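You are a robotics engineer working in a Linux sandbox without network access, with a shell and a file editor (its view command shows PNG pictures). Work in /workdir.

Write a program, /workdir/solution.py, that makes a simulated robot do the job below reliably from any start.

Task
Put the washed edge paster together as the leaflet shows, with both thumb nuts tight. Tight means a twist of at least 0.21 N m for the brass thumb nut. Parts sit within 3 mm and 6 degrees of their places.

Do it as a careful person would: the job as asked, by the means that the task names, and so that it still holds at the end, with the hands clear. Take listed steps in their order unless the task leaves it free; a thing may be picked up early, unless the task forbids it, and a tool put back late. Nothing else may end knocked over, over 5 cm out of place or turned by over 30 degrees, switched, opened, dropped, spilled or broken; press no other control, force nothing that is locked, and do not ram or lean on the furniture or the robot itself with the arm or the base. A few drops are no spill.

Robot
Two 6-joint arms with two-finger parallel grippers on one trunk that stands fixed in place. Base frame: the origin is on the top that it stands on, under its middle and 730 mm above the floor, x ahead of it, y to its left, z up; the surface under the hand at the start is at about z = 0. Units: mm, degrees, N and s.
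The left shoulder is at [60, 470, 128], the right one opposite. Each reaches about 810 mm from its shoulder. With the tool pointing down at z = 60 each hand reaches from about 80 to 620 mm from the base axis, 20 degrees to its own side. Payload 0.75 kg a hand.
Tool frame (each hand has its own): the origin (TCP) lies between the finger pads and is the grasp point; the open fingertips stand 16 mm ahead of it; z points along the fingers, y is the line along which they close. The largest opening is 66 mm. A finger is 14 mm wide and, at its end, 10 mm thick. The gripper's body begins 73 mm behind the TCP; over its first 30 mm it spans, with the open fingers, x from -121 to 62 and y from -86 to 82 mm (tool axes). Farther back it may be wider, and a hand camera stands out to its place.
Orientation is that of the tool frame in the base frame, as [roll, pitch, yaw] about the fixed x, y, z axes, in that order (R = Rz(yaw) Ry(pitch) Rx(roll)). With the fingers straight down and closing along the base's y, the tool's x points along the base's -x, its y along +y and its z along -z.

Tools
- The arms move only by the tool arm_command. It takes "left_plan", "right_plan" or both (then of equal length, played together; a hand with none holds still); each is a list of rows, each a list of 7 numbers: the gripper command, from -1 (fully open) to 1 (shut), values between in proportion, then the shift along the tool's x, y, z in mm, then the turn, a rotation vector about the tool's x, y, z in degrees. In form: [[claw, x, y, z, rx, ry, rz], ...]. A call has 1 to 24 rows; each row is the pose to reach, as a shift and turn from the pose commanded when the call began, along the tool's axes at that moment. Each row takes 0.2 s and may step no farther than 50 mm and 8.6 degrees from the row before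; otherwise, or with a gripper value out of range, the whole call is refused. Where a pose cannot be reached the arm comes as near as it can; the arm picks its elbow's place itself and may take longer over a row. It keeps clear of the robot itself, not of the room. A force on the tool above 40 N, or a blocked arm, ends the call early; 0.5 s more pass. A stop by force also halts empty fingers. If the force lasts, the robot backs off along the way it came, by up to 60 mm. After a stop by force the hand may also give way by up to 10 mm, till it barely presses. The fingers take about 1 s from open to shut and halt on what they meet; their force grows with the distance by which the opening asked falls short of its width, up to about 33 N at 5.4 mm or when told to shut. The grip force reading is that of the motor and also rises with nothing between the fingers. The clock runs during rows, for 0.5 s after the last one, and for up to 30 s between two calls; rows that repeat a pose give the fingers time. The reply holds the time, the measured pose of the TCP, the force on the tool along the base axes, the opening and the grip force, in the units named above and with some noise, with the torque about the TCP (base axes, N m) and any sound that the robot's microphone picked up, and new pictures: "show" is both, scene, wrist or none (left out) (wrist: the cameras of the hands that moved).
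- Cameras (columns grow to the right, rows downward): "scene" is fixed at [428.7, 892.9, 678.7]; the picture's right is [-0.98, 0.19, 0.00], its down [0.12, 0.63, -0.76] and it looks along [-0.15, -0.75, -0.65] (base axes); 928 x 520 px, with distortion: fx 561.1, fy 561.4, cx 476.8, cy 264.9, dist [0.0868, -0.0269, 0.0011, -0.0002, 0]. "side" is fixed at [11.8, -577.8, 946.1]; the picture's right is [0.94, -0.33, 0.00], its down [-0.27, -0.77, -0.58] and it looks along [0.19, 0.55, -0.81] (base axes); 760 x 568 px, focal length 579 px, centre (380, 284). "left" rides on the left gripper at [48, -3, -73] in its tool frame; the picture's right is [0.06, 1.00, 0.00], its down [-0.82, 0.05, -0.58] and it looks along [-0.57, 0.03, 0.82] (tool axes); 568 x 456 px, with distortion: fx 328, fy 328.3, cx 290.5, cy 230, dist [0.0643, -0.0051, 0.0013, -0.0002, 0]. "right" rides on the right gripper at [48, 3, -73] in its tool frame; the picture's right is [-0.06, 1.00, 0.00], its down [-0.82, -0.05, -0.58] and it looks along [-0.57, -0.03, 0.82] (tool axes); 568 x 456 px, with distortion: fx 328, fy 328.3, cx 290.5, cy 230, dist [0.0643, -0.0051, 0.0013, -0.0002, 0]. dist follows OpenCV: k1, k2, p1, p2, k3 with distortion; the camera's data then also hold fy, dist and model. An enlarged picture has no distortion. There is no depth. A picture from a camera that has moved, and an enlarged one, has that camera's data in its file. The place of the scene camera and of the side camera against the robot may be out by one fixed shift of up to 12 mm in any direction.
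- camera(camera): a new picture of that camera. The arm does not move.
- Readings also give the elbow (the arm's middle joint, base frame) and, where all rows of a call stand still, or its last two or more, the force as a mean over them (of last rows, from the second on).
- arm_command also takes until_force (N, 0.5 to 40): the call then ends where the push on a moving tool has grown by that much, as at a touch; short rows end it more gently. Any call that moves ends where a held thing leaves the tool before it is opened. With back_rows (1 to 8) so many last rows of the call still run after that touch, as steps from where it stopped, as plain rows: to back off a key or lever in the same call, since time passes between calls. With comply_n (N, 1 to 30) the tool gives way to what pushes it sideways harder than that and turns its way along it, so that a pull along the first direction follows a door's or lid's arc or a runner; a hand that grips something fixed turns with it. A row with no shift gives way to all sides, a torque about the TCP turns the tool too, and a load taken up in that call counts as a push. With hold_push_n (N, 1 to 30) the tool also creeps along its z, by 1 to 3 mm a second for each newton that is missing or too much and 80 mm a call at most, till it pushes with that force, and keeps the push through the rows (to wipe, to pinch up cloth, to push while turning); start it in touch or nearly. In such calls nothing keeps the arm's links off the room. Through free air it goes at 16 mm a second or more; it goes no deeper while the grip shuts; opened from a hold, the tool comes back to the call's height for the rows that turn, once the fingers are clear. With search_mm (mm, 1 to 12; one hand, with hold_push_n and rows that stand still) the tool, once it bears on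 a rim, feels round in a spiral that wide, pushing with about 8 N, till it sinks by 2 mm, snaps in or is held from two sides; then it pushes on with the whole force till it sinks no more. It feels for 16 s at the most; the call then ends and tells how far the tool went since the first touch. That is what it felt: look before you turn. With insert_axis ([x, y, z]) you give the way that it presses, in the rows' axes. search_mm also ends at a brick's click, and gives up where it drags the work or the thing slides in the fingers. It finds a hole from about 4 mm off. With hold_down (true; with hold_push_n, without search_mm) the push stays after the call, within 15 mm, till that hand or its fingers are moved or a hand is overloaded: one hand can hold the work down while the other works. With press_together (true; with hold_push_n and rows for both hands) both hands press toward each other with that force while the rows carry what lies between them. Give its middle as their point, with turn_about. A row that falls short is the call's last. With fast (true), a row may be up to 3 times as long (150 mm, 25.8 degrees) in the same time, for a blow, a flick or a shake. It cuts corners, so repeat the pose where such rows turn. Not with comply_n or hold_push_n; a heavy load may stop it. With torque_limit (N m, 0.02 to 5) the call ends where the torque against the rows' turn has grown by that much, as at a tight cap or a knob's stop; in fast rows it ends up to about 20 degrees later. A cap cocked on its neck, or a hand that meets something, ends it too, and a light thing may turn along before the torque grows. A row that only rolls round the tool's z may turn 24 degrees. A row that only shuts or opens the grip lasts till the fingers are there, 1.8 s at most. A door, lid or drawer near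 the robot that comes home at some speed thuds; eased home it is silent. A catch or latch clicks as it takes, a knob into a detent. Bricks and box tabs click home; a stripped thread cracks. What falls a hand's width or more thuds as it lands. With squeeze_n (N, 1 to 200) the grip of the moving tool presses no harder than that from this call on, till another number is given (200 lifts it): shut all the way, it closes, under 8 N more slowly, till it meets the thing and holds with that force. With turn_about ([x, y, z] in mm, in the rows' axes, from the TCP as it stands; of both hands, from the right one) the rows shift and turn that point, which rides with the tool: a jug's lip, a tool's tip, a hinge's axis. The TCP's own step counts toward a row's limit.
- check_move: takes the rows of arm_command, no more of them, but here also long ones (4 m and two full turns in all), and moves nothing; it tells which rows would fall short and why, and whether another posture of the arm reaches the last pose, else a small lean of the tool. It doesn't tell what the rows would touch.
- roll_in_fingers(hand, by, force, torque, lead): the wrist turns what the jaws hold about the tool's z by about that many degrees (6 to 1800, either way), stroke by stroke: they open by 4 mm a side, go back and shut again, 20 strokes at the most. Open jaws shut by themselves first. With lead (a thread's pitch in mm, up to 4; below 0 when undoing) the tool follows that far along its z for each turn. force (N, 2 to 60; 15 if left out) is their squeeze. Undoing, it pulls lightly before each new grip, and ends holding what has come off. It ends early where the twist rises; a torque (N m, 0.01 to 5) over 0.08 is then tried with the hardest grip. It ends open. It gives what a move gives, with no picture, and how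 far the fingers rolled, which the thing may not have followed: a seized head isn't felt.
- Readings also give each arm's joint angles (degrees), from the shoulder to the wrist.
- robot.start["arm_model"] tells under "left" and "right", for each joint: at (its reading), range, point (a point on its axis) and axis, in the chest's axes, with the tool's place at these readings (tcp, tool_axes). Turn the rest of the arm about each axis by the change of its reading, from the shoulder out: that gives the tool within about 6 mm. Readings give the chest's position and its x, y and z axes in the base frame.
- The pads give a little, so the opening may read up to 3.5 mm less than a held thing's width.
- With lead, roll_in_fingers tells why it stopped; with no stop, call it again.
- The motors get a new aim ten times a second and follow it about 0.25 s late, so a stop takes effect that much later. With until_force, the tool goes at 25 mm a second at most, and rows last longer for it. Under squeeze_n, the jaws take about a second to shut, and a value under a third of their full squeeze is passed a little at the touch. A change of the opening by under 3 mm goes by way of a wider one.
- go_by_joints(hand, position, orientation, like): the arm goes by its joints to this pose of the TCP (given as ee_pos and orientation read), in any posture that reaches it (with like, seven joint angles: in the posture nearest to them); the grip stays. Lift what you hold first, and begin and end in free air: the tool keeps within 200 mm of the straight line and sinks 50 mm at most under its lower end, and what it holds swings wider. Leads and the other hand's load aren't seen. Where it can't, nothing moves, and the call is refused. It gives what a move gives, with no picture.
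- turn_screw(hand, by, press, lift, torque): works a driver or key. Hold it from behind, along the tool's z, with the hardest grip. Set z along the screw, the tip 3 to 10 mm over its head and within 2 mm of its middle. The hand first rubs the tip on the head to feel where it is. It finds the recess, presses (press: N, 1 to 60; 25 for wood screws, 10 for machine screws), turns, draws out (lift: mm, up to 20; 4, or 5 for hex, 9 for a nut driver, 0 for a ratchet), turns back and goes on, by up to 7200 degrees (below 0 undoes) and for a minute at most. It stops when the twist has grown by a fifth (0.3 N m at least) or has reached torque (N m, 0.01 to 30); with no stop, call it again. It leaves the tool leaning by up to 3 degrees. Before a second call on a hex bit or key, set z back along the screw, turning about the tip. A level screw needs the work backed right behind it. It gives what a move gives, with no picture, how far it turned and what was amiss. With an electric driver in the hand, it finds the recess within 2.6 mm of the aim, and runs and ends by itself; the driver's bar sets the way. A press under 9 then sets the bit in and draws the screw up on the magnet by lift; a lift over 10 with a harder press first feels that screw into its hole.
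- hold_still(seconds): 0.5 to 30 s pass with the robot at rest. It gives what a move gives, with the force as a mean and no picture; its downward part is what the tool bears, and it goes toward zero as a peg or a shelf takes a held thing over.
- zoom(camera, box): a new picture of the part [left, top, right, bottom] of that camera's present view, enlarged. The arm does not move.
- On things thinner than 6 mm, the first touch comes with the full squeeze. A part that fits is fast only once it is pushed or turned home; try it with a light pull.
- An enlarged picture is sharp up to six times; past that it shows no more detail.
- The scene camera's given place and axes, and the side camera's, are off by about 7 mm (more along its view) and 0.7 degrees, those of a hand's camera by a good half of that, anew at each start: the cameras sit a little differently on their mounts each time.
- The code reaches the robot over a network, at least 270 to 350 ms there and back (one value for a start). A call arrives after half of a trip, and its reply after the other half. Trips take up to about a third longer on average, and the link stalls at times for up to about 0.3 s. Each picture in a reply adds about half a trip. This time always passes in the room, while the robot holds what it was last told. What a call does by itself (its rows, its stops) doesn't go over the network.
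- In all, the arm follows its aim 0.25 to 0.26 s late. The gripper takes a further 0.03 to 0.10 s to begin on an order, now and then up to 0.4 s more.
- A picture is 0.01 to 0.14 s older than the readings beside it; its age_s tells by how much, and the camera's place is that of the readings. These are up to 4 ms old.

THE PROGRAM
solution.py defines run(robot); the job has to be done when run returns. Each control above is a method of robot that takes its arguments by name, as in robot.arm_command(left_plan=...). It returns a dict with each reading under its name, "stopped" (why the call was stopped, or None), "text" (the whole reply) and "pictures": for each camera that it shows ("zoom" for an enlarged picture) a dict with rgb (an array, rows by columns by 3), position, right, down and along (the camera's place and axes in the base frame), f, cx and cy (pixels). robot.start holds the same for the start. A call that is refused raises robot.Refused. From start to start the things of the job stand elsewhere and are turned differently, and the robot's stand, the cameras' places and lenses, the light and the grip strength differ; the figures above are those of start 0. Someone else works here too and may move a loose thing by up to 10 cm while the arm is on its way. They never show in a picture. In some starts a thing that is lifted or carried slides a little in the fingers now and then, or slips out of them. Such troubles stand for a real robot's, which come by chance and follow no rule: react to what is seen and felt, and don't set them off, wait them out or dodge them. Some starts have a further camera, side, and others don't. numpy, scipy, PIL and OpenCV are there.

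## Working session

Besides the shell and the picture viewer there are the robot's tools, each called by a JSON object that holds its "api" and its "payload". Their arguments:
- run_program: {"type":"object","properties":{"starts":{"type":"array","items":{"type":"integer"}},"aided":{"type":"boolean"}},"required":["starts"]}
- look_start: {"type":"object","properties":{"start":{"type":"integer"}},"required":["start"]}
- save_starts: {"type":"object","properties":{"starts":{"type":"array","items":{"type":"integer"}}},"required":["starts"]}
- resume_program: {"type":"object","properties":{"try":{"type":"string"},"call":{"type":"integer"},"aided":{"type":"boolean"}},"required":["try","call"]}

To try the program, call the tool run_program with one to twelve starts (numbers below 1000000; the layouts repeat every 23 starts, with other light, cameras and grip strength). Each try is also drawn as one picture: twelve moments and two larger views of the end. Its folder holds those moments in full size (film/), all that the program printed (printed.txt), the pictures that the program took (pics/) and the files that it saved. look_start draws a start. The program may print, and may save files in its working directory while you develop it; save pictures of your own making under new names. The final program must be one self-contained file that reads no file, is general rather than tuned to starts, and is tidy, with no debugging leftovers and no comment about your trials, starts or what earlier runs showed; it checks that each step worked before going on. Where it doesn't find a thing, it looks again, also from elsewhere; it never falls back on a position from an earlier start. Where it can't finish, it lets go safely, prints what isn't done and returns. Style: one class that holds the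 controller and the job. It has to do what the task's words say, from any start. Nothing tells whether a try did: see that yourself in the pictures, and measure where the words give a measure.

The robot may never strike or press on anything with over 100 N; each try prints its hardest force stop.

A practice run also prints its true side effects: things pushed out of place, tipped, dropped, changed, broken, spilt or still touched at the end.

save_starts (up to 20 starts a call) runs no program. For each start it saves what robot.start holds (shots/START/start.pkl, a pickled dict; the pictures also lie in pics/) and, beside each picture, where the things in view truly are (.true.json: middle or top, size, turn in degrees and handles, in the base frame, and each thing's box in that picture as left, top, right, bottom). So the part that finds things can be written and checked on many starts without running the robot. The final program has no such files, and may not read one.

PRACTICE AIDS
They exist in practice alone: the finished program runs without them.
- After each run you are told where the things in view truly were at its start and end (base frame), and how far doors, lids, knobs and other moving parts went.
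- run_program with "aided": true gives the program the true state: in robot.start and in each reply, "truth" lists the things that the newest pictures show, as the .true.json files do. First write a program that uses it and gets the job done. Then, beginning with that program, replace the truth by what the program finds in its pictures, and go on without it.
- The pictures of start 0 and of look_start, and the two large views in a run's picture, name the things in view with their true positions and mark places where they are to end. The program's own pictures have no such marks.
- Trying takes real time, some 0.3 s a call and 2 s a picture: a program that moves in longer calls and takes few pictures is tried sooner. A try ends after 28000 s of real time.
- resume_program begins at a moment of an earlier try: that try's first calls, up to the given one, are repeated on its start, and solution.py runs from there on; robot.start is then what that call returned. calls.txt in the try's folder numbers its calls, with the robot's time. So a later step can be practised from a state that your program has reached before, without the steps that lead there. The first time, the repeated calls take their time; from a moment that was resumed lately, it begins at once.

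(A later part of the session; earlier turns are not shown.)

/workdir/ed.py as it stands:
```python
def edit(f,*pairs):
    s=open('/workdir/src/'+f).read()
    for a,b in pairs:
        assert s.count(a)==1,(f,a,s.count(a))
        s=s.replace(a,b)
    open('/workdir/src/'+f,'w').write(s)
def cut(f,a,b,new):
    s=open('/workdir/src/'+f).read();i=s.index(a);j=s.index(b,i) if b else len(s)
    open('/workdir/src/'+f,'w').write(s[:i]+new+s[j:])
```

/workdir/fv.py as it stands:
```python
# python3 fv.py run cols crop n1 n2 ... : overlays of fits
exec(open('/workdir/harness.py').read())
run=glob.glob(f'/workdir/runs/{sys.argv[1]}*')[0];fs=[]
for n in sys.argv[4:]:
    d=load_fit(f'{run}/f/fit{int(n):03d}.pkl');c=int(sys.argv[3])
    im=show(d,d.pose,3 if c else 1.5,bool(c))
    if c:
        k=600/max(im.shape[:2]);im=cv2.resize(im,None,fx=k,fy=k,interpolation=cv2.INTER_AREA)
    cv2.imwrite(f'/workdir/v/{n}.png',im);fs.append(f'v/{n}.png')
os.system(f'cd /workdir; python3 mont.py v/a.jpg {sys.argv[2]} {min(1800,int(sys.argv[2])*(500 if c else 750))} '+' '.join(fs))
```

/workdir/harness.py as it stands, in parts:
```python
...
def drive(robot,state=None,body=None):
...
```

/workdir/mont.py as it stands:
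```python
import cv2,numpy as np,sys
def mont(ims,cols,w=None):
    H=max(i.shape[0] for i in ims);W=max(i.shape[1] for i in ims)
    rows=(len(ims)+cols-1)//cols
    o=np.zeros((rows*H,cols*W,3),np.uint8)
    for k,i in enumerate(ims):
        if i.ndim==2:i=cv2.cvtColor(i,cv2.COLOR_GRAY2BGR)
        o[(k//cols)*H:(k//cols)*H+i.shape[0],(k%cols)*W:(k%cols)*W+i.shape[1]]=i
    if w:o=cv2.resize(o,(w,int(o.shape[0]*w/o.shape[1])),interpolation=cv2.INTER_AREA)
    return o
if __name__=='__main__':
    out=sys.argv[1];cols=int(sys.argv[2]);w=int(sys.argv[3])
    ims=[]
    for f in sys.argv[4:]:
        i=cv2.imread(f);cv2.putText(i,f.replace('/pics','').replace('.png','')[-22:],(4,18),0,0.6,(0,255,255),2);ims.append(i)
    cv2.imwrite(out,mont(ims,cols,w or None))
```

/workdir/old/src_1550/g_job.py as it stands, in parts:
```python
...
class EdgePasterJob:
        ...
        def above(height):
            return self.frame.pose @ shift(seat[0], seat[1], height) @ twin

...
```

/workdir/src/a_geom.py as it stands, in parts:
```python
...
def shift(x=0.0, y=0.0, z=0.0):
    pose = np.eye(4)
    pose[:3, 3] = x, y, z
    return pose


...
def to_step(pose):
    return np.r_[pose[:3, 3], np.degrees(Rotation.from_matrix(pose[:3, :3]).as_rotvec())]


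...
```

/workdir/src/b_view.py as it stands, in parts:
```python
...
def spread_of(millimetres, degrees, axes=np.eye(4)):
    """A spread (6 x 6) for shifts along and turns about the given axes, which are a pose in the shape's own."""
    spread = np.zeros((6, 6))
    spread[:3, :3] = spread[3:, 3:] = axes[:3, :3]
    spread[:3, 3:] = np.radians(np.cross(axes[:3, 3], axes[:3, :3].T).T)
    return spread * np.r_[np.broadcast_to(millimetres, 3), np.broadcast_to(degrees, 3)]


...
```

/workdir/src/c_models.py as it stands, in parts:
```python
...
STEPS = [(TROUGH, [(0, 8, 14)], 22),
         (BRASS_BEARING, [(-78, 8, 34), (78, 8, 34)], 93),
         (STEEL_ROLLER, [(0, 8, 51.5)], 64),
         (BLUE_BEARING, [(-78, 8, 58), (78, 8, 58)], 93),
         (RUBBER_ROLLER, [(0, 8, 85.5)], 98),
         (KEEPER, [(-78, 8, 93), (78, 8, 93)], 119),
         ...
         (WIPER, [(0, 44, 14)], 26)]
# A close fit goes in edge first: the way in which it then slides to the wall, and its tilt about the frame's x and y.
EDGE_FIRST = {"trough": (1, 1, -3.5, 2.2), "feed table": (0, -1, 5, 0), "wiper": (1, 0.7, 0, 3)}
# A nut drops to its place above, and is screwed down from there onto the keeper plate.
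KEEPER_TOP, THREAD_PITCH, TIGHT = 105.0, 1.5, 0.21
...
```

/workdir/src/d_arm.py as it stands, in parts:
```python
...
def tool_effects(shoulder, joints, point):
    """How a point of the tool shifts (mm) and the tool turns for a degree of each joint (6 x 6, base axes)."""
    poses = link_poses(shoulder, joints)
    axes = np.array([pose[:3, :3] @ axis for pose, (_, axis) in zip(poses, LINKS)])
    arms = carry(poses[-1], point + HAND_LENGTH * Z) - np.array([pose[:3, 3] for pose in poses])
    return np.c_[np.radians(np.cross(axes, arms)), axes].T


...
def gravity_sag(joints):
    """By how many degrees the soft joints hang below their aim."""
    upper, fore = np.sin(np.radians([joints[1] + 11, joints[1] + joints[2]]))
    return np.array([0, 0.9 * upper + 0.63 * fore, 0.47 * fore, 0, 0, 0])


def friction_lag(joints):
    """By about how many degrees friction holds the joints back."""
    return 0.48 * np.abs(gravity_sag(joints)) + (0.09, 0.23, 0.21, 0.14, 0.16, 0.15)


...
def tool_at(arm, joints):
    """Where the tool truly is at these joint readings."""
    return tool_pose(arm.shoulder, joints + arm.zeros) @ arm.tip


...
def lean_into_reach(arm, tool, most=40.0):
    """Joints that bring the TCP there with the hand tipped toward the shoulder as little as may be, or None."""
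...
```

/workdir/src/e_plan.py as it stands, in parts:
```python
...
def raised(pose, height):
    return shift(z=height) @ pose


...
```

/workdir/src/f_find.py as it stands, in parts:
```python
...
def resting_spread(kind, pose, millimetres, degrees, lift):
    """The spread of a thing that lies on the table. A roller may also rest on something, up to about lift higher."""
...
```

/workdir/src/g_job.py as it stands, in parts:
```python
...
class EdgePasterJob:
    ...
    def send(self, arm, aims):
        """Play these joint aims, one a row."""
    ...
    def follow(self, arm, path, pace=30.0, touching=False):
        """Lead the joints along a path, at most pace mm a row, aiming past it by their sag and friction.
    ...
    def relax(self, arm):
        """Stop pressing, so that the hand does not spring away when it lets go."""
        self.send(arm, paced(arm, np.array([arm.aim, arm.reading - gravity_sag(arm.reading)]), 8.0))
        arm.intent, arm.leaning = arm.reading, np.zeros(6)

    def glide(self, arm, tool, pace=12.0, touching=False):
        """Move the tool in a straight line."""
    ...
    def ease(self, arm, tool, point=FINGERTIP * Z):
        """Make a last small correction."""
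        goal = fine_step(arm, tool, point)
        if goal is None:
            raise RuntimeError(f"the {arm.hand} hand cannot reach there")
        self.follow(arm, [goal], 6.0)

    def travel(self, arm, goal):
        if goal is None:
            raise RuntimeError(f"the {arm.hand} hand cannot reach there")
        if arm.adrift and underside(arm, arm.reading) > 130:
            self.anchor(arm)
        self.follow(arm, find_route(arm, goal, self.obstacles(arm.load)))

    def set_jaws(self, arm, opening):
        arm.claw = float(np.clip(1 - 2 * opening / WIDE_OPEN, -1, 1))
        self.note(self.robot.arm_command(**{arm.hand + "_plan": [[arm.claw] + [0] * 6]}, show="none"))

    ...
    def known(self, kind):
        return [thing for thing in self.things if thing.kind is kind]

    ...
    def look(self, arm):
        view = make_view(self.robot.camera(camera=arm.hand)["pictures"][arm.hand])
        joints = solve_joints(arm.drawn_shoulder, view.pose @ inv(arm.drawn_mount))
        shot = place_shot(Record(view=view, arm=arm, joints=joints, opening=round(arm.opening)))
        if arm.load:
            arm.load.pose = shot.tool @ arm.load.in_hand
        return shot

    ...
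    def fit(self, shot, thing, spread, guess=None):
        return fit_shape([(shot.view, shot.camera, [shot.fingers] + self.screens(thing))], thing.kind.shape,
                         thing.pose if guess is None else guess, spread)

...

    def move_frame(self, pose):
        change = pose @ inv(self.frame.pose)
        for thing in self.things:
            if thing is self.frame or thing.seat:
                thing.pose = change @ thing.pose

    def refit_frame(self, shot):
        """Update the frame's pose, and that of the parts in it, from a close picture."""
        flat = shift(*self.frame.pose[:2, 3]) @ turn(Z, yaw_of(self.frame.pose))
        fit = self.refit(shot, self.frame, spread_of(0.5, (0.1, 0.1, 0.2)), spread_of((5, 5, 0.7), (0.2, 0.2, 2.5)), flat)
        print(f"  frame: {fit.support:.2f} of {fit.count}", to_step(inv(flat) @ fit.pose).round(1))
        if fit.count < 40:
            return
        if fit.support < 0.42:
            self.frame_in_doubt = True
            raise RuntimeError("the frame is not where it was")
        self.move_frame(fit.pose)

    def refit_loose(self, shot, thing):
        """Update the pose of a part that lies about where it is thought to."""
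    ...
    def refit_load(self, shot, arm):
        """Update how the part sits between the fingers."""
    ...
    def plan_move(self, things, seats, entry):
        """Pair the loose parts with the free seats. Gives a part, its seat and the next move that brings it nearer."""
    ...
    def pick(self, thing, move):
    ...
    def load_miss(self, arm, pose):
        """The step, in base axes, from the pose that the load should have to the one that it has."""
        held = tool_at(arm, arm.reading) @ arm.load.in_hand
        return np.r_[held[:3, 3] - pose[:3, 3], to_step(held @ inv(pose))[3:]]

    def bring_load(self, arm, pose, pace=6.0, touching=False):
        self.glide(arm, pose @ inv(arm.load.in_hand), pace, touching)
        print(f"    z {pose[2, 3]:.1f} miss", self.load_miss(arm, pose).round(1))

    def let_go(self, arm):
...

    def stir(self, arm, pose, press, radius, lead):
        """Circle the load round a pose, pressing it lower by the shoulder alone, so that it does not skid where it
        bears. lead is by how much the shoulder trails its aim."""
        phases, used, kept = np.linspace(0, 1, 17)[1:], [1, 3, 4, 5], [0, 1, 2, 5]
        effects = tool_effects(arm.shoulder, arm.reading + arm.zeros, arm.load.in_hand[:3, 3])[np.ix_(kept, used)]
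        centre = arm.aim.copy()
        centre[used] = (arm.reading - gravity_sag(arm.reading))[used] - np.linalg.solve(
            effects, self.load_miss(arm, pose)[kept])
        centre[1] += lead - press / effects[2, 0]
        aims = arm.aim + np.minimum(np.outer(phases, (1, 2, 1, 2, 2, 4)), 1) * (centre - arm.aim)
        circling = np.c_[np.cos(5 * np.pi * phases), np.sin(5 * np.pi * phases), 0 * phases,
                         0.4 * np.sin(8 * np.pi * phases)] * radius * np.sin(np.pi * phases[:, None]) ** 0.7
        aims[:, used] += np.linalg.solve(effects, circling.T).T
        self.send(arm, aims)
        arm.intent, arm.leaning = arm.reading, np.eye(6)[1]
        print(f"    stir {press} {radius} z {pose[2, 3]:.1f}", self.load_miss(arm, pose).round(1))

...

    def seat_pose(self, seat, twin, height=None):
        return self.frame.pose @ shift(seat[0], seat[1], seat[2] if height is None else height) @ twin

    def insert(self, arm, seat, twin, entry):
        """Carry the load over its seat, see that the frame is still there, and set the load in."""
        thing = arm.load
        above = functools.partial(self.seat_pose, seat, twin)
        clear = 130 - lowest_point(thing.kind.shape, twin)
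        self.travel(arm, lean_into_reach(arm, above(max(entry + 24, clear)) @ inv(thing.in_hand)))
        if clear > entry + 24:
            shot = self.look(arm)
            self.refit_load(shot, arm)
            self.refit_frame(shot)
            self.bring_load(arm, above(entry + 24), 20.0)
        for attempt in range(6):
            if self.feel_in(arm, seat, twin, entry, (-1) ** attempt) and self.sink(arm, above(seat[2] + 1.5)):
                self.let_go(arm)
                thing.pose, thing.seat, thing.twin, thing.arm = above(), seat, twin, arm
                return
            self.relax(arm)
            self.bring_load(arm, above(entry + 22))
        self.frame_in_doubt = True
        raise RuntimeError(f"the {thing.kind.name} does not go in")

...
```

```bash
cd /workdir; cut -c1-130 runs/028_start47/log.txt | grep -v "frame: 0\|    z " | head -150
```

```text
wiper: left hand, cost 1.1, to the frame
[1]  wiper: 0.93 of 391 [ 1.6  0.1  0.   0.  -0.2 -0.1]
  at the part [ 0.6 -0.7  0.2 -0.   0.   0.1]
  closed to 9.5 on 10
[2][3]  held wiper: 0.81 of 335 [-1.4  0.1 -0.2 -0.  -0.7 -0.1] 9.5
[4][5]  held wiper: 0.73 of 334 [-0.9 -0.  -0.3 -0.1  1.3  0.2] 9.5
    stir 0 1.0 z 30.6 [-0.2  1.  -2.   0.5 -0.1 -0.2]
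    stir 4 1.2 z 27.6 [ 0.7 -0.2 -3.   0.6 -0.3 -0. ]
    stir 4 1.8 z 24.6 [ 1.7  0.7 -0.7  0.5  0.2  0.1]
    stir 5 2.4 z 23.9 [ 0.8  1.2 -1.6  0.4  0.6 -0.1]
    stir 5 3.0 z 22.3 [ 0.1  0.6 -0.7  0.4  0.5 -0.2]
    stir 5 2.4 z 21.6 [-1.4 -0.7 -0.9  0.7  0.1 -0.2]
    stir 6 2 z 20.7 [-2.5 -0.9 -0.3  1.1 -0.4 -0.5]
RESULT (0, 0) 1 False [ 2.6  0.6  6.9 -1.1  3.6 -0.5]
[8][9]  held wiper: 0.72 of 346 [ 0.  -0.  -0.1 -0.2  3.2  0. ] 9.5
    stir 0 1.0 z 30.4 [ 0.9  0.3 -3.1  0.3 -0.5 -0.2]
    stir 4 1.2 z 27.3 [ 1.5 -1.3 -0.7  0.2 -0.8 -0.1]
    stir 4 1.8 z 26.6 [-0.1 -0.5 -0.2  0.2 -1.2 -0.1]
    stir 5 2.4 z 26.3 [-0.9 -1.1 -1.   0.1 -1.7  0. ]
    stir 5 3.0 z 25.3 [-0.3 -1.  -0.3  0.3 -2.  -0.4]
RESULT (0, 0) -1 False [-2.1  2.7 11.7 -0.1 -1.  -0.4]
[12][13]  held wiper: 0.74 of 326 [-0.2  0.  -0.1 -0.1  0.9  0. ] 9.5
    stir 0 1.0 z 30.4 [-0.2  0.5 -4.7  0.4 -0.1 -0.1]
    stir 4 1.2 z 25.8 [ 0.  -1.4 -2.9  0.4 -0.2 -0. ]
    stir 4 1.8 z 22.9 [ 2.   0.4  0.   0.4  0.  -0.1]
    stir 5 2.4 z 22.9 [ 2.1  1.  -0.4  0.4  0.5 -0.1]
    stir 5 3.0 z 22.5 [ 0.1  0.9 -1.4  0.6  0.7 -0.1]
    stir 5 2.4 z 21.0 [-3.  -0.  -1.4  0.9  0.4 -0.7]
    stir 6 2 z 19.6 [-3.9 -1.2 -0.6  1.  -0.1 -0.5]
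RESULT (0, 0) 1 False [ 4.   0.8  5.6 -1.   3.2 -0.5]
[16][17]  held wiper: 0.73 of 323 [-0.4 -0.  -0.7  0.1  5.1 -0.1] 9.5
[18][19]  frame: 1.00 of 64 [-0.  -0.3 -0.4 -0.1  0.  -0.2]
    stir 0 1.0 z 30.6 [ 1.3  0.9 -2.4  0.5  0.2 -0.2]
    stir 4 1.2 z 27.6 [1.3 0.5 0.6 0.5 0.4 0.1]
    stir 4 1.8 z 27.6 [-3.1  0.6 -1.7  0.5  0.2 -0.4]
    stir 5 2.4 z 25.9 [-5.1 -0.5 -1.3  0.6 -0.5 -0.1]
    stir 5 3.0 z 24.5 [-3.8 -0.6 -1.   0.8 -1.4 -0.6]
RESULT (0, 0) -1 False [ 1.3  2.  10.  -0.6 -1.5 -0.6]
[20][21]  held wiper: 0.75 of 364 [-0.7  0.  -0.5  0.1  4.3 -0.1] 9.5
    stir 0 1.0 z 30.4 [-0.5  1.4 -3.8  0.7  0.1 -0. ]
    stir 4 1.2 z 26.5 [ 0.   0.2 -2.6  0.7 -0.   0. ]
    stir 4 1.8 z 23.8 [ 2.6  0.3  0.3  0.3  0.4 -0. ]
    stir 5 2.4 z 24.1 [ 0.3  1.7 -1.8  0.4  1.2 -0.2]
    stir 5 3.0 z 22.2 [-1.7  0.6 -1.7  0.6  1.2 -0.2]
    stir 5 2.4 z 20.6 [-3.2 -0.4 -0.5  0.9  0.7 -0.3]
    stir 6 2 z 20.0 [-4.2 -1.2 -0.4  1.2  0.  -0.5]
RESULT (0, 0) 1 False [ 4.3  0.8  6.3 -1.2  3.1 -0.5]
[24][25]  held wiper: 0.76 of 362 [-0.8 -0.  -0.4 -0.1  5.2  0.1] 9.5
    stir 0 1.0 z 30.6 [ 1.1  2.1 -1.9  0.8  0.1  0.1]
    stir 4 1.2 z 27.6 [1.  1.4 1.1 0.7 0.2 0.3]
    stir 4 1.8 z 27.6 [-0.6  0.7  0.5  0.2 -0.2 -0. ]
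    stir 5 2.4 z 27.6 [-1.7  1.   0.2  0.4 -0.6 -0.2]
    stir 5 3.0 z 27.6 [-1.9  1.8 -0.1  0.6 -0.7 -0.4]
RESULT (0, 0) -1 False [-0.8 -0.2 13.9 -0.5 -2.3 -0.3]
[28][29]  held wiper: 0.78 of 358 [-0.2  0.  -0.3 -0.   1.2 -0.1] 9.5
[30][31]  frame: 1.00 of 73 [-0.   0.2 -0.3 -0.1 -0.  -0. ]
    stir 0 1.0 z 30.5 [ 0.5 -0.1 -3.6  0.3 -0.  -0.2]
    stir 4 1.2 z 26.8 [ 0.5 -0.3 -1.5  0.5  0.   0. ]
    stir 4 1.8 z 25.1 [ 0.7  0.5 -3.4  0.3  0.6 -0.2]
    stir 5 2.4 z 21.6 [ 2.1  1.2 -3.8  0.5  0.9  0.2]
    stir 5 3.0 z 17.7 [ 1.3  1.  -1.9  0.5  1.6  0.3]
RESULT (1, 0) 1 True [ 2.1  0.9  2.2 -0.6  1.5  0.2]
[32][33]  held wiper: 0.76 of 361 [ 0.   0.   0.1  0.1 -0.2 -0.2] 9.5
[34][35]  frame: 1.00 of 80 [-0.  -0.3 -0.4 -0.1 -0.   0. ]
    stir 0 1.0 z 30.3 [ 2.2 -1.6 10.1 -0.4 -0.5  0.1]
    stir 4 1.2 z 27.3 [ 0.3  2.2  2.4  1.   0.2 -0.2]
    stir 4 1.8 z 27.3 [ 0.4  1.   1.5  0.4 -0.5 -0.2]
    stir 5 2.4 z 27.3 [ 0.6 -0.6  0.9 -0.3 -1.1 -0.3]
    stir 5 3.0 z 27.3 [ 1.9 -0.1  0.7 -0.1 -1.3 -0.1]
RESULT (-1, 0) -1 False [-5.4  2.1 14.5  0.2 -1.7 -0.1]
[36][37]  held wiper: 0.81 of 361 [-0.   0.1  0.2 -0.   0.  -0.1] 9.5
    stir 0 1.0 z 30.0 [ 0.5  0.   2.9 -0.1 -0.3 -0.2]
    stir 4 1.2 z 27.1 [ 0.8  1.4  0.5  0.6 -0.2 -0.1]
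    stir 4 1.8 z 26.9 [-0.1  1.7 -0.6  0.3  0.5 -0. ]
    stir 5 2.4 z 25.6 [1.1 1.2 0.2 0.1 0.7 0. ]
    stir 5 3.0 z 25.1 [ 0.4  3.1 -3.4  0.7  1.   0.1]
    stir 5 2.4 z 21.2 [-0.9  2.  -2.3  0.7  0.9 -0.2]
    stir 6 2 z 18.3 [-1.7  0.9 -0.5  0.9  0.4 -0.1]
RESULT (0, 1) 1 False [ 1.6 -0.   4.3 -1.   2.6 -0.1]
[40][41]  held wiper: 0.77 of 338 [ 0.1 -0.1 -0.2 -0.1 -0.1  0.1] 9.5
    stir 0 1.0 z 28.8 [ 0.4  0.4 -1.1  0.4  0.1  0. ]
    stir 4 1.2 z 26.0 [-1.   1.3 -3.7  0.9  0.5 -0.6]
    stir 4 1.8 z 21.1 [-3.1  1.  -3.8  1.   0.1 -0.3]
    stir 5 2.4 z 16.4 [-4.8  1.5  0.4  1.3 -0.3 -0. ]
RESULT (0, -1) -1 True [ 2.1 -1.3  4.  -1.2 -2.5  0. ]
[44][45]  held wiper: 0.82 of 361 [ 0.1  0.1  0.2  0.1 -0.5 -0.3] 9.5
    stir 0 1.0 z 27.6 [-0.1  1.9  1.1  0.4 -0.  -0.1]
    stir 4 1.2 z 24.9 [-0.4  1.9  0.1  0.5  0.1 -0.1]
    stir 4 1.8 z 22.5 [ 0.9  1.5  2.2 -0.1  0.4 -0.6]
    stir 5 2.4 z 22.2 [ 1.5  2.3  2.8 -0.2  0.9 -0.3]
    stir 5 3.0 z 22.4 [ 0.7  2.2  2.7 -0.3  1.2 -0.4]
RESULT (-1, 0) 1 False [ 0.6 -0.3 11.6  0.2  1.8 -0.4]
[48][49]  held wiper: 0.80 of 358 [ 0.   0.   0.1  0.1 -0.1  0.2] 9.5
    stir 0 1.0 z 25.1 [-1.7  3.4 -8.5  0.7  0.6 -0. ]
    stir 4 1.2 z 13.4 [-1.9  2.8  3.3  1.   0.6 -0. ]
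RESULT (1, 0) -1 True [ 3.9 -5.   4.4 -1.  -3.5  0. ]
[52][53]  held wiper: 0.81 of 350 [-0.2 -0.  -0.3  0.6  1.1 -0.9] 9.0
    stir 0 1.0 z 20.1 [-3.  10.4 -5.6  1.7  1.2  0.6]
    stir 4 1.2 z 9.4 [-3.3  9.4  4.9  1.1  1.5  0.5]
RESULT (0, 0) 1 True [  1.6 -14.6   3.6  -1.3   1.6   0.5]
[56][57]  held wiper: 0.40 of 330 [-1.5  1.6  1.1  0.7  1.6 -1. ] 13.0
Traceback (most recent call last):
  File "<string>", line 78, in drive
  File "solution.py", line 10, in body
    a=job.feel_in(arm,s,twin,entry,(-1)**k)
  File "/workdir/src/g_job.py", line 465, in feel_in
    self.refit_load(shot, arm)
    ~~~~~~~~~~~~~~~^^^^^^^^^^^
  File "/workdir/src/g_job.py", line 338, in refit_load
    raise RuntimeError(f"the {thing.kind.name} is not in the fingers as it should be")
RuntimeError: the wiper is not in the fingers as it should be
```

```bash
cd /workdir; grep "frame" runs/028_start47/log.txt | cut -c1-100; grep -n "truth" runs/025_start47/replies.txt | sed -n '95,97p' | cut -c1-900; python3 fv.py 028_start47 3 0 4 6 50
```

```text
wiper: left hand, cost 1.1, to the frame
[6][7]  frame: 0.94 of 100 [-0.3 -0.  -0.4 -0.1 -0.  -0. ]
[10][11]  frame: 0.98 of 90 [-0.   0.1 -0.6 -0.1  0.  -0.1]
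[14][15]  frame: 0.98 of 90 [-0.   0.1 -0.5 -0.1 -0.   0. ]
[18][19]  frame: 1.00 of 64 [-0.  -0.3 -0.4 -0.1  0.  -0.2]
[22][23]  frame: 0.98 of 86 [-0.   0.  -0.6 -0.1 -0.   0.1]
[26][27]  frame: 0.98 of 71 [-0.   0.2 -0.3 -0.1  0.  -0.1]
[30][31]  frame: 1.00 of 73 [-0.   0.2 -0.3 -0.1 -0.  -0. ]
[34][35]  frame: 1.00 of 80 [-0.  -0.3 -0.4 -0.1 -0.   0. ]
[38][39]  frame: 0.90 of 75 [-0.  -0.  -0.2 -0.  -0.   0.1]
[42][43]  frame: 0.94 of 100 [-0.   0.5 -0.6 -0.1 -0.  -0. ]
[46][47]  frame: 0.80 of 73 [ 0.  -0.5 -0.2 -0.  -0.   0.4]
[50][51]  frame: 0.98 of 58 [-0.   0.2  0.   0.  -0.   0.5]
[54][55]  frame: 0.54 of 122 [-0.  -0.2 -0.   0.  -0.   0.7]
154:95 truth [{"name": "edge paster frame", "centre": [258.0, 18.0, 59.0], "yaw": -174.0, "tilt": 0, "foot_top_z": [0.0, 119.0]}, {"name": "white paste trough", "centre": [261.0, 11.0, 45.0], "yaw": -173.0, "tilt": 0, "foot_top_z": [32.0, 58.0]}, {"name": "brass bearing", "centre": [377.0, 366.0, 12.0], "yaw": 37.0, "tilt": 0, "foot_top_z": [0.0, 24.0]}, {"name": "blue bearing", "centre": [167.0, 364.0, 17.0], "yaw": -93.0, "tilt": 0, "foot_top_z": [0.0, 34.0]}, {"name": "keeper plate", "centre": [425.0, -7.0, 6.0], "yaw": 124.0, "tilt": 0, "foot_top_z": [0.0, 12.0]}, {"name": "brass bearing", "centre": [477.0, 65.0, 12.0], "yaw": -82.0, "tilt": 0, "foot_top_z": [0.0, 24.0]}, {"name": "blue bearing", "centre": [404.0, 167.0, 17.0], "yaw": 2.0, "tilt": 0, "foot_top_z": [0.0, 34.0]}, {"name": "keeper plate", "centre": [200.0, -279.0, 6.0], "yaw": -2.0, "tilt": 0, "foot_top_z": [0.0, 12.0]}
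155:96 truth [{"name": "edge paster frame", "centre": [258.0, 18.0, 59.0], "yaw": -174.0, "tilt": 0, "foot_top_z": [0.0, 119.0]}, {"name": "white paste trough", "centre": [261.0, 11.0, 45.0], "yaw": -173.0, "tilt": 0, "foot_top_z": [32.0, 58.0]}, {"name": "brass bearing", "centre": [377.0, 366.0, 12.0], "yaw": 37.0, "tilt": 0, "foot_top_z": [0.0, 24.0]}, {"name": "blue bearing", "centre": [167.0, 364.0, 17.0], "yaw": -93.0, "tilt": 0, "foot_top_z": [0.0, 34.0]}, {"name": "keeper plate", "centre": [425.0, -7.0, 6.0], "yaw": 124.0, "tilt": 0, "foot_top_z": [0.0, 12.0]}, {"name": "brass bearing", "centre": [477.0, 65.0, 12.0], "yaw": -82.0, "tilt": 0, "foot_top_z": [0.0, 24.0]}, {"name": "blue bearing", "centre": [404.0, 167.0, 17.0], "yaw": 2.0, "tilt": 0, "foot_top_z": [0.0, 34.0]}, {"name": "keeper plate", "centre": [200.0, -279.0, 6.0], "yaw": -2.0, "tilt": 0, "foot_top_z": [0.0, 12.0]}
157:97 truth [{"name": "edge paster frame", "centre": [258.0, 18.0, 59.0], "yaw": -174.0, "tilt": 0, "foot_top_z": [0.0, 119.0]}, {"name": "white paste trough", "centre": [260.0, 10.0, 41.0], "yaw": -174.0, "tilt": 0, "foot_top_z": [28.0, 55.0]}, {"name": "brass bearing", "centre": [377.0, 366.0, 12.0], "yaw": 37.0, "tilt": 0, "foot_top_z": [0.0, 24.0]}, {"name": "blue bearing", "centre": [167.0, 364.0, 17.0], "yaw": -93.0, "tilt": 0, "foot_top_z": [0.0, 34.0]}, {"name": "keeper plate", "centre": [425.0, -7.0, 6.0], "yaw": 124.0, "tilt": 0, "foot_top_z": [0.0, 12.0]}, {"name": "brass bearing", "centre": [477.0, 65.0, 12.0], "yaw": -82.0, "tilt": 0, "foot_top_z": [0.0, 24.0]}, {"name": "blue bearing", "centre": [404.0, 167.0, 17.0], "yaw": 2.0, "tilt": 0, "foot_top_z": [0.0, 34.0]}, {"name": "keeper plate", "centre": [200.0, -279.0, 6.0], "yaw": -2.0, "tilt": 0, "foot_top_z": [0.0, 12.0]}
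```

View /workdir/v/a.jpg

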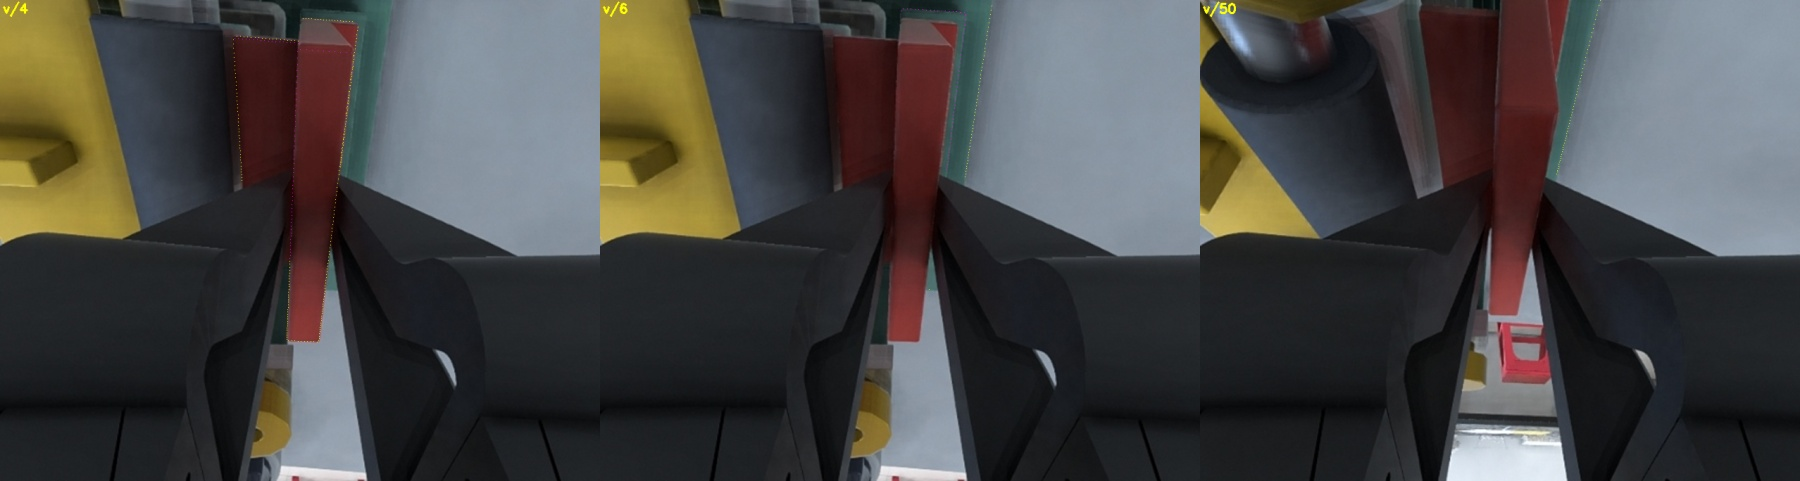

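```bash
cd /workdir; grep -A22 "^wiper: left" runs/025_start47/log.txt | head -24 | cut -c1-100;  python3 fv.py 025_start47 4 0 200 204 185 189
```

```text
wiper: left hand, cost 1.2, to the frame
[195]  wiper: 0.95 of 391 [ 1.3  0.5  0.1  0.1  0.  -0. ]
  at the part [ 0.1  1.1 -0.7  0.  -0.1  0. ]
  closed to 9.2 on 10
    z 21.8 miss [-0.1  0.1 -1.2  0.3  0.2 -0.1]
[196][197]  held wiper: 0.90 of 267 [-2.   0.1 -0.5 -0.3  0.4  0. ] 9.2
[198][199]  held wiper: 0.89 of 292 [-0.4  0.   0.1  0.2  0.4 -0.1] 9.2
[200][201]  frame: 0.87 of 81 [-0.2 -0.2 -0.3 -0.   0.   0.1]
    z 49.7 miss [-0.6 -0.4 -0.5  0.  -0.1  0.1]
    z 37.7 miss [ 0.1 -1.8  4.9 -0.4 -0.1  0.2]
[202][203]  held wiper: 0.79 of 312 [-0.2  0.  -0.2 -0.1  0.2  0.1] 9.2
[204][205]  frame: 0.95 of 57 [ 0.1 -0.1 -0.  -0.   0.  -0. ]
    z 32.0 miss [-0.3  1.2 -4.8  0.1  0.1 -0.2]
    ease 3.5 miss [ 0.3 -0.7 -0.4 -0.   0.2 -0. ]
    ease 2.5 miss [-0.1  1.  -1.4  0.2  0.3  0.3]
    ease 2.0 miss [-0.1  1.  -1.   0.   0.2  0.1]
    z 19.0 miss [-0.2 -2.   6.7 -0.3 -0.5  0.3]
    z 15.0 miss [-0.9 -2.8  9.8 -0.6 -0.6  0.2]
    circled 2.5 [-0.2 -3.3 11.5 -1.1 -0.8 -0.5]
    circled 4.5 [-0.6 -2.7 12.  -1.1 -0.8 -0.8]
    z 48.0 miss [-0.2 -0.1  0.2 -0.1 -0.3  0. ]
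    z 38.0 miss [-1.7  0.4 -1.5  0.2  0.5  0. ]
[206][207]  held wiper: 0.74 of 291 [ 0.5 -0.2 -0.2  0.   0.9  0.2] 9.2
```

View /workdir/v/a.jpg

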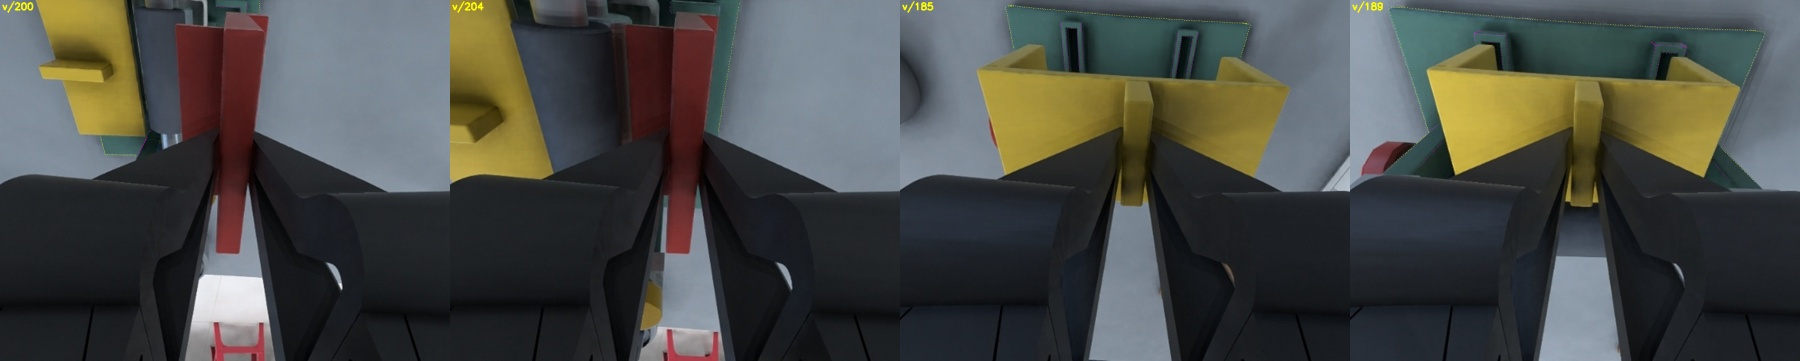

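```bash
cd /workdir; cat > e1.py <<'EOF'
from ed import *
cut('g_job.py','    def move_frame(self','    def refit_frame(','''    def move_frame(self, pose):
        change, self.frame.pose = pose @ inv(self.frame.pose), pose
        for thing in self.things:
            if thing.seat:
                thing.pose = change @ thing.pose

''')
EOF
python3 e1.py; cat > solution.py <<'EOF'
exec(open('/workdir/harness.py').read())
def body(job):
    kind,seats,entry=STEPS[-1]
    thing,seat,move=job.plan_move(job.known(kind),seats,entry);arm=move.arm
    thing.pose,thing.grasp=move.take,move.grasp;G=kind.grasps[move.grasp]
    job.travel(arm,lean_into_reach(arm,raised(thing.pose@G,45)))
    job.refit_loose(job.look(arm),thing);P=thing.pose
    def see(tag):
        s=job.look(arm);f=job.fit(s,thing,resting_spread(kind,P,2,2,2),P)
        g=job.fit(s,thing,spread_of(2,1.5,shift(0,0,60)),P)
        print('RES',tag,f'{f.support:.2f}',to_step(inv(P@G)@f.pose@G).round(1),f'{g.support:.2f}',to_step(inv(P@G)@g.pose@G).round(1),(s.joints).round(1))
    see('same')
    for j,d in ((4,3),(4,-3),(3,3),(3,-3),(2,3),(2,-3),(1,-3)):
        q=arm.reading.copy();job.follow(arm,[q+d*np.eye(6)[j]]);job.follow(arm,[q]);see(f'j{j} {d}')
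    job.set_jaws(arm,26);see('jaws26')
    for h in (30,18,8,1):
        job.glide(arm,raised(P@G,h));see(f'h{h}')
    job.set_jaws(arm,0);see('closed')
    job.set_jaws(arm,26);see('opened')
    job.glide(arm,raised(P@G,45));see('up')
    job.set_jaws(arm,66);see('wide')
def run(robot): drive(robot,'/workdir/runs/025_start47/f/state536.pkl',body)
EOF
```

```text
(no output)
```

{"api": "resume_program", "payload": {"try": "025_start47", "call": 536}}

```text
start 47: the program ran to its end; ended at 1100 s after 42 calls; force stops 0; side effects: none; picture: runs/029_start47/film.png
truly, at the start (base frame, mm): edge paster frame middle [258.0, 18.0, 59.0], turned -174.0 degrees; white paste trough middle [294.0, 238.0, 13.0], turned 25.0 degrees; brass bearing middle [377.0, 366.0, 12.0], turned 37.0 degrees; blue bearing middle [167.0, 364.0, 17.0], turned -93.0 degrees; keeper plate middle [425.0, -7.0, 6.0], turned 124.0 degrees; brass bearing middle [477.0, 65.0, 12.0], turned -82.0 degrees; blue bearing middle [404.0, 167.0, 17.0], turned 2.0 degrees; keeper plate middle [200.0, -279.0, 6.0], turned -2.0 degrees; steel paste roller middle [394.0, -250.0, 34.0], turned -84.0 degrees; grey rubber roller middle [188.0, -175.0, 15.0], turned 178.0 degrees; red paste wiper middle [196.0, 202.0, 38.0], turned -109.0 degrees; yellow feed table middle [426.0, 255.0, 39.0], turned 19.0 degrees; brass thumb nut middle [305.0, -253.0, 9.0], turned -25.0 degrees; brass thumb nut middle [218.0, -108.0, 9.0], turned -156.0 degrees; roller cradle middle [428.0, -236.0, 18.0], turned -84.0 degrees; leaflet middle [624.0, 6.0, 133.0], turned -90.0 degrees
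truly, at the end (base frame, mm): edge paster frame middle [258.0, 18.0, 59.0], turned -174.0 degrees; white paste trough middle [259.0, 9.0, 27.0], turned -174.0 degrees; brass bearing middle [182.0, 1.0, 46.0], turned 6.0 degrees; blue bearing middle [182.0, 1.0, 75.0], turned 6.0 degrees; keeper plate middle [336.0, 17.0, 99.0], turned -173.0 degrees; brass bearing middle [337.0, 18.0, 46.0], turned -174.0 degrees; blue bearing middle [337.0, 18.0, 75.0], turned 6.0 degrees; keeper plate middle [182.0, 1.0, 99.0], turned 7.0 degrees; steel paste roller middle [250.0, 9.0, 52.0], turned -174.0 degrees; grey rubber roller middle [260.0, 10.0, 86.0], turned 6.0 degrees; red paste wiper middle [197.0, 201.0, 38.0], turned -109.0 degrees; yellow feed table middle [253.0, 60.0, 53.0], turned -174.0 degrees; brass thumb nut middle [339.0, -5.0, 113.0], turned 101.0 degrees; brass thumb nut middle [184.0, -22.0, 113.0], turned 95.0 degrees; roller cradle middle [428.0, -236.0, 18.0], turned -84.0 degrees; letter e block middle [255.0, 586.0, 14.0], turned -96.0 degrees
 
real 42 cpu 11 calls 578
```

```bash
cd /workdir; grep -o "RES.*" runs/029_start47/log.txt
```

```text
RES same 0.93 [ 0.  -0.1  0.  -0.  -0.1  0. ] 0.93 [ 0.1 -0.1  0.  -0.  -0.1  0. ] [-62.1  -5.4 118.4   1.   68.6  47.4]
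RES j4 3 0.93 [ 0.   0.2  0.2  0.  -0.1  0. ] 0.93 [ 0.1  0.2  0.3  0.  -0.3  0. ] [-62.1  -5.3 118.4   1.1  68.9  47.7]
RES j4 -3 0.85 [ 0.5  0.2  0.1  0.1 -0.4  0. ] 0.85 [ 0.6  0.2  0.2  0.1 -0.6  0. ] [-62.1  -5.4 118.5   1.2  69.3  47.7]
RES j3 3 0.89 [ 0.   0.2  0.1  0.  -0.4  0. ] 0.89 [ 0.1  0.2  0.1  0.  -0.6  0. ] [-62.   -5.3 118.4   1.2  69.2  47.8]
RES j3 -3 0.88 [ 0.3  0.1  0.1 -0.  -0.4  0. ] 0.88 [ 0.4  0.1  0.2 -0.  -0.6  0. ] [-61.8  -5.3 118.5   1.3  69.2  48. ]
RES j2 3 0.89 [ 0.3  0.3  0.   0.  -0.3  0. ] 0.89 [ 0.4  0.3  0.1  0.  -0.5  0. ] [-61.9  -5.2 118.4   1.2  69.4  48.3]
RES j2 -3 0.88 [ 0.4  0.4  0.1  0.  -0.3  0. ] 0.89 [ 0.5  0.4  0.2  0.  -0.6  0. ] [-61.9  -5.2 118.4   1.2  69.5  48.2]
RES j1 -3 0.85 [ 0.4  0.3  0.2  0.1 -0.4  0. ] 0.85 [ 0.5  0.3  0.3  0.1 -0.6  0. ] [-62.   -5.3 118.6   1.3  69.4  48.1]
RES jaws26 0.88 [ 0.3  0.1 -0.   0.  -0.4  0.1] 0.87 [ 0.4  0.1  0.   0.  -0.6  0.1] [-61.9  -5.2 118.4   1.1  69.5  48.3]
RES h30 0.82 [ 0.3  0.2  0.  -0.  -0.1  0. ] 0.82 [ 0.3  0.2  0.  -0.  -0.2  0. ] [-62.4  -4.  120.    1.   65.6  47.3]
RES h18 0.81 [ 0.1 -0.  -0.3 -0.2 -0.2 -0.1] 0.83 [-0.3  0.6 -0.9  0.6  0.7  0.4] [-62.3  -3.  121.5   0.9  62.8  47.5]
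RES h8 0.75 [ 0.1  0.1 -0.4 -0.2 -0.  -0.2] 0.78 [-0.4  0.5 -0.8  0.3  0.8  0.4] [-62.2  -2.  122.4   0.9  60.8  47.5]
RES h1 0.79 [ 0.5  0.  -0.3 -0.2 -0.6 -0.2] 0.77 [-0.3  0.4 -0.9  0.4  0.8  0.4] [-61.9  -1.1 122.9   0.6  59.7  47.6]
RES closed 0.84 [ 0.5  1.1 -0.4  0.1 -0.6 -0.5] 0.85 [ 0.5  1.1 -0.4  0.2 -0.6 -0.5] [-61.9  -1.1 123.    0.6  59.4  47.6]
RES opened 0.83 [-0.2  1.2 -0.8  0.1  0.5 -0.1] 0.83 [-0.2  1.1 -1.   0.1  0.6 -0.2] [-61.9  -1.1 123.1   0.6  59.3  47.6]
RES up 0.92 [ 0.2  1.  -0.   0.  -0.1 -0.3] 0.92 [ 0.2  1.  -0.   0.  -0.1 -0.3] [-61.9  -5.4 118.3   0.6  68.3  47.7]
RES wide 0.93 [ 0.1  0.8  0.1 -0.  -0.1 -0.4] 0.92 [ 0.2  0.8  0.1 -0.  -0.3 -0.4] [-61.9  -5.4 118.3   0.5  68.3  47.7]
```

```bash
cd /workdir; cat > e1.py <<'EOF'
from ed import *
cut('c_models.py','# A close fit goes in edge first','# A nut drops','')
edit('c_models.py',("# A nut drops to its place above","""# Where a part does not go in, it is tried again at these offsets: across the fingers, and from finger to finger.
TRIALS = [[(0, 0), (1.2, 0), (-1.2, 0)], [(0, 0), (0.6, 0.9), (-0.6, -0.9)], [(2, 0), (-2, 0), (0, 0)],
          [(-0.6, 0.9), (0.6, -0.9), (0, 0)]]
# A nut drops to its place above"""))
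cut('g_job.py','    def stir(self','    def seat_pose(','''    def load_effects(self, arm):
        return tool_effects(arm.shoulder, arm.reading + arm.zeros, arm.load.in_hand[:3, 3])

    def line_up(self, arm, pose):
        """Hold the load just so far over a pose, and so far aside, that the shoulder alone will bring it there."""
        self.bring_load(arm, raised(pose, 6))
        for tries in range(5):
            effects, miss = self.load_effects(arm), self.load_miss(arm, pose)
            arc = effects[:3, 1] / effects[2, 1]
            print("    lining up", (miss[:3] - arc * miss[2] * (1, 1, 0)).round(1), miss[3:].round(1))
            if np.linalg.norm(miss[:2] - arc[:2] * miss[2]) < 0.45 + 0.05 * tries and 0.8 < miss[2] < 5.5:
                break
            hover = shift(*arc * (miss[2] if 1.5 < miss[2] < 4.5 else 3.5)) @ pose
            self.ease(arm, hover @ inv(arm.load.in_hand), arm.load.in_hand[:3, 3])

    def dip(self, arm, pose, press, sway=0.0):
        """Lower the load toward press mm under a pose, and tell by how much it got under it.

        Only the shoulder presses, so that the load does not skid where it bears. The wrist may sway it from finger to
        finger, since that does not turn it between the pads."""
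        effects, goal = self.load_effects(arm), arm.reading - gravity_sag(arm.reading)
        goal[1] += friction_lag(arm.reading)[1] - (self.load_miss(arm, pose)[2] + press) / effects[2, 1]
        aims = np.linspace(arm.aim, goal, 13 if sway else 3)[1:]
        if sway:
            way = np.linalg.solve(effects[[0, 1, 5], 3:], np.r_[tool_at(arm, arm.reading)[:2, 1], 0])
            phases = np.linspace(0, 4 * np.pi, 13)[1:]
            aims[:, 3:] += np.outer(sway * np.sin(phases), way) + np.outer(np.sin(phases / 2), (0, 0, 1))
        self.send(arm, aims)
        arm.intent, arm.leaning = arm.reading, np.eye(6)[1]
        print(f"    dip {press} {sway} z {pose[2, 3]:.1f}", self.load_miss(arm, pose).round(1))
        return -self.load_miss(arm, pose)[2]

    def enter(self, arm, pose):
        """Try to get the load past the lip on which it would bear in this pose."""
        self.line_up(arm, pose)
        depth = self.dip(arm, pose, 4.5)
        if depth < 3:
            depth = self.dip(arm, pose, 4, 3.5)
        if 1.2 < depth < 3:
            depth = self.dip(arm, pose, 6.5)
        return depth >= 3

    def sink(self, arm, pose):
        """Press the load, which the frame now guides, down to a pose. Tells whether it got there."""
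        self.bring_load(arm, raised(pose, -2), 4.0, True)
        for press, sway in ((4, 0), (4, 4), (6, 5), (7, 0)):
            if self.load_miss(arm, pose)[2] < 0:
                break
            self.dip(arm, raised(pose, max(self.load_miss(arm, pose)[2] - 3, 0)), press, sway)
        return self.load_miss(arm, pose)[2] < 0

''')
cut('g_job.py','        for attempt in range(6):\n            if self.feel_in','        self.frame_in_doubt = True\n        raise RuntimeError(f"the {thing.kind.name} does not go in")','''        for offsets in TRIALS:
            self.bring_load(arm, above(entry + 13), 12.0)
            shot = self.look(arm)
            self.refit_load(shot, arm)
            self.refit_frame(shot)
            for offset in offsets:
                aside = shift(*shot.tool[:2, :2] @ offset)
                if self.enter(arm, aside @ above(entry)):
                    if self.sink(arm, above(seat[2] + 1.5)):
                        self.let_go(arm)
                        thing.pose, thing.seat, thing.twin, thing.arm = above(), seat, twin, arm
                        return
                    break
            self.relax(arm)
''')
EOF
python3 e1.py; cat > solution.py <<'EOF'
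exec(open('/workdir/harness.py').read())
def body(job):
    kind,seats,entry=STEPS[-1]
    thing,seat,move=job.plan_move(job.known(kind),seats,entry);arm=move.arm
    twin=inv(job.frame.pose@shift(*seat))@move.leave
    job.pick(thing,move);above=functools.partial(job.seat_pose,seat,twin)
    job.travel(arm,lean_into_reach(arm,above(130)@inv(thing.in_hand)));job.bring_load(arm,above(entry+24),20.)
    for k,d in enumerate([(0,0)]*4+[(1.2,0),(-1.2,0)]*2+[(0,1),(0,-1),(0,0),(0,0)]):
        job.bring_load(arm,above(entry+13),12.);shot=job.look(arm);job.refit_load(shot,arm);job.refit_frame(shot)
        a=job.enter(arm,shift(*shot.tool[:2,:2]@d)@above(entry));b=a and job.sink(arm,above(15.5))
        print('RESULT',d,a,b,to_step(inv(above())@tool_at(arm,arm.reading)@thing.in_hand).round(1))
        job.relax(arm)
def run(robot): drive(robot,'/workdir/runs/025_start47/f/state536.pkl',body)
EOF
```

```text
(no output)
```

{"api": "resume_program", "payload": {"try": "025_start47", "call": 536}}

```text
start 47: the program ran to its end; ended at 1242 s after 129 calls; force stops 0; side effects: wr wiper is still touched; picture: runs/030_start47/film.png
truly, at the start (base frame, mm): edge paster frame middle [258.0, 18.0, 59.0], turned -174.0 degrees; white paste trough middle [294.0, 238.0, 13.0], turned 25.0 degrees; brass bearing middle [377.0, 366.0, 12.0], turned 37.0 degrees; blue bearing middle [167.0, 364.0, 17.0], turned -93.0 degrees; keeper plate middle [425.0, -7.0, 6.0], turned 124.0 degrees; brass bearing middle [477.0, 65.0, 12.0], turned -82.0 degrees; blue bearing middle [404.0, 167.0, 17.0], turned 2.0 degrees; keeper plate middle [200.0, -279.0, 6.0], turned -2.0 degrees; steel paste roller middle [394.0, -250.0, 34.0], turned -84.0 degrees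; grey rubber roller middle [188.0, -175.0, 15.0], turned 178.0 degrees; red paste wiper middle [196.0, 202.0, 38.0], turned -109.0 degrees; yellow feed table middle [426.0, 255.0, 39.0], turned 19.0 degrees; brass thumb nut middle [305.0, -253.0, 9.0], turned -25.0 degrees; brass thumb nut middle [218.0, -108.0, 9.0], turned -156.0 degrees; roller cradle middle [428.0, -236.0, 18.0], turned -84.0 degrees; leaflet middle [624.0, 6.0, 133.0], turned -90.0 degrees
truly, at the end (base frame, mm): edge paster frame middle [258.0, 18.0, 59.0], turned -174.0 degrees; white paste trough middle [259.0, 9.0, 27.0], turned -174.0 degrees; brass bearing middle [182.0, 1.0, 46.0], turned 6.0 degrees; blue bearing middle [182.0, 1.0, 75.0], turned 6.0 degrees; keeper plate middle [336.0, 17.0, 99.0], turned -173.0 degrees; keeper plate middle [182.0, 1.0, 99.0], turned 7.0 degrees; steel paste roller middle [250.0, 9.0, 52.0], turned -174.0 degrees; grey rubber roller middle [260.0, 10.0, 86.0], turned 6.0 degrees; red paste wiper middle [266.0, -26.0, 63.0], turned -174.0 degrees; yellow feed table middle [253.0, 60.0, 53.0], turned -174.0 degrees; brass thumb nut middle [339.0, -5.0, 113.0], turned 101.0 degrees; brass thumb nut middle [184.0, -22.0, 113.0], turned 95.0 degrees; roller cradle middle [428.0, -236.0, 18.0], turned -84.0 degrees; leaflet middle [624.0, 6.0, 133.0], turned -90.0 degrees
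RESULT (0, 0) False False [-0.1 -0.7 11.2 -0.6  0.3 -0.1] 
real 151 cpu 14 calls 665
```

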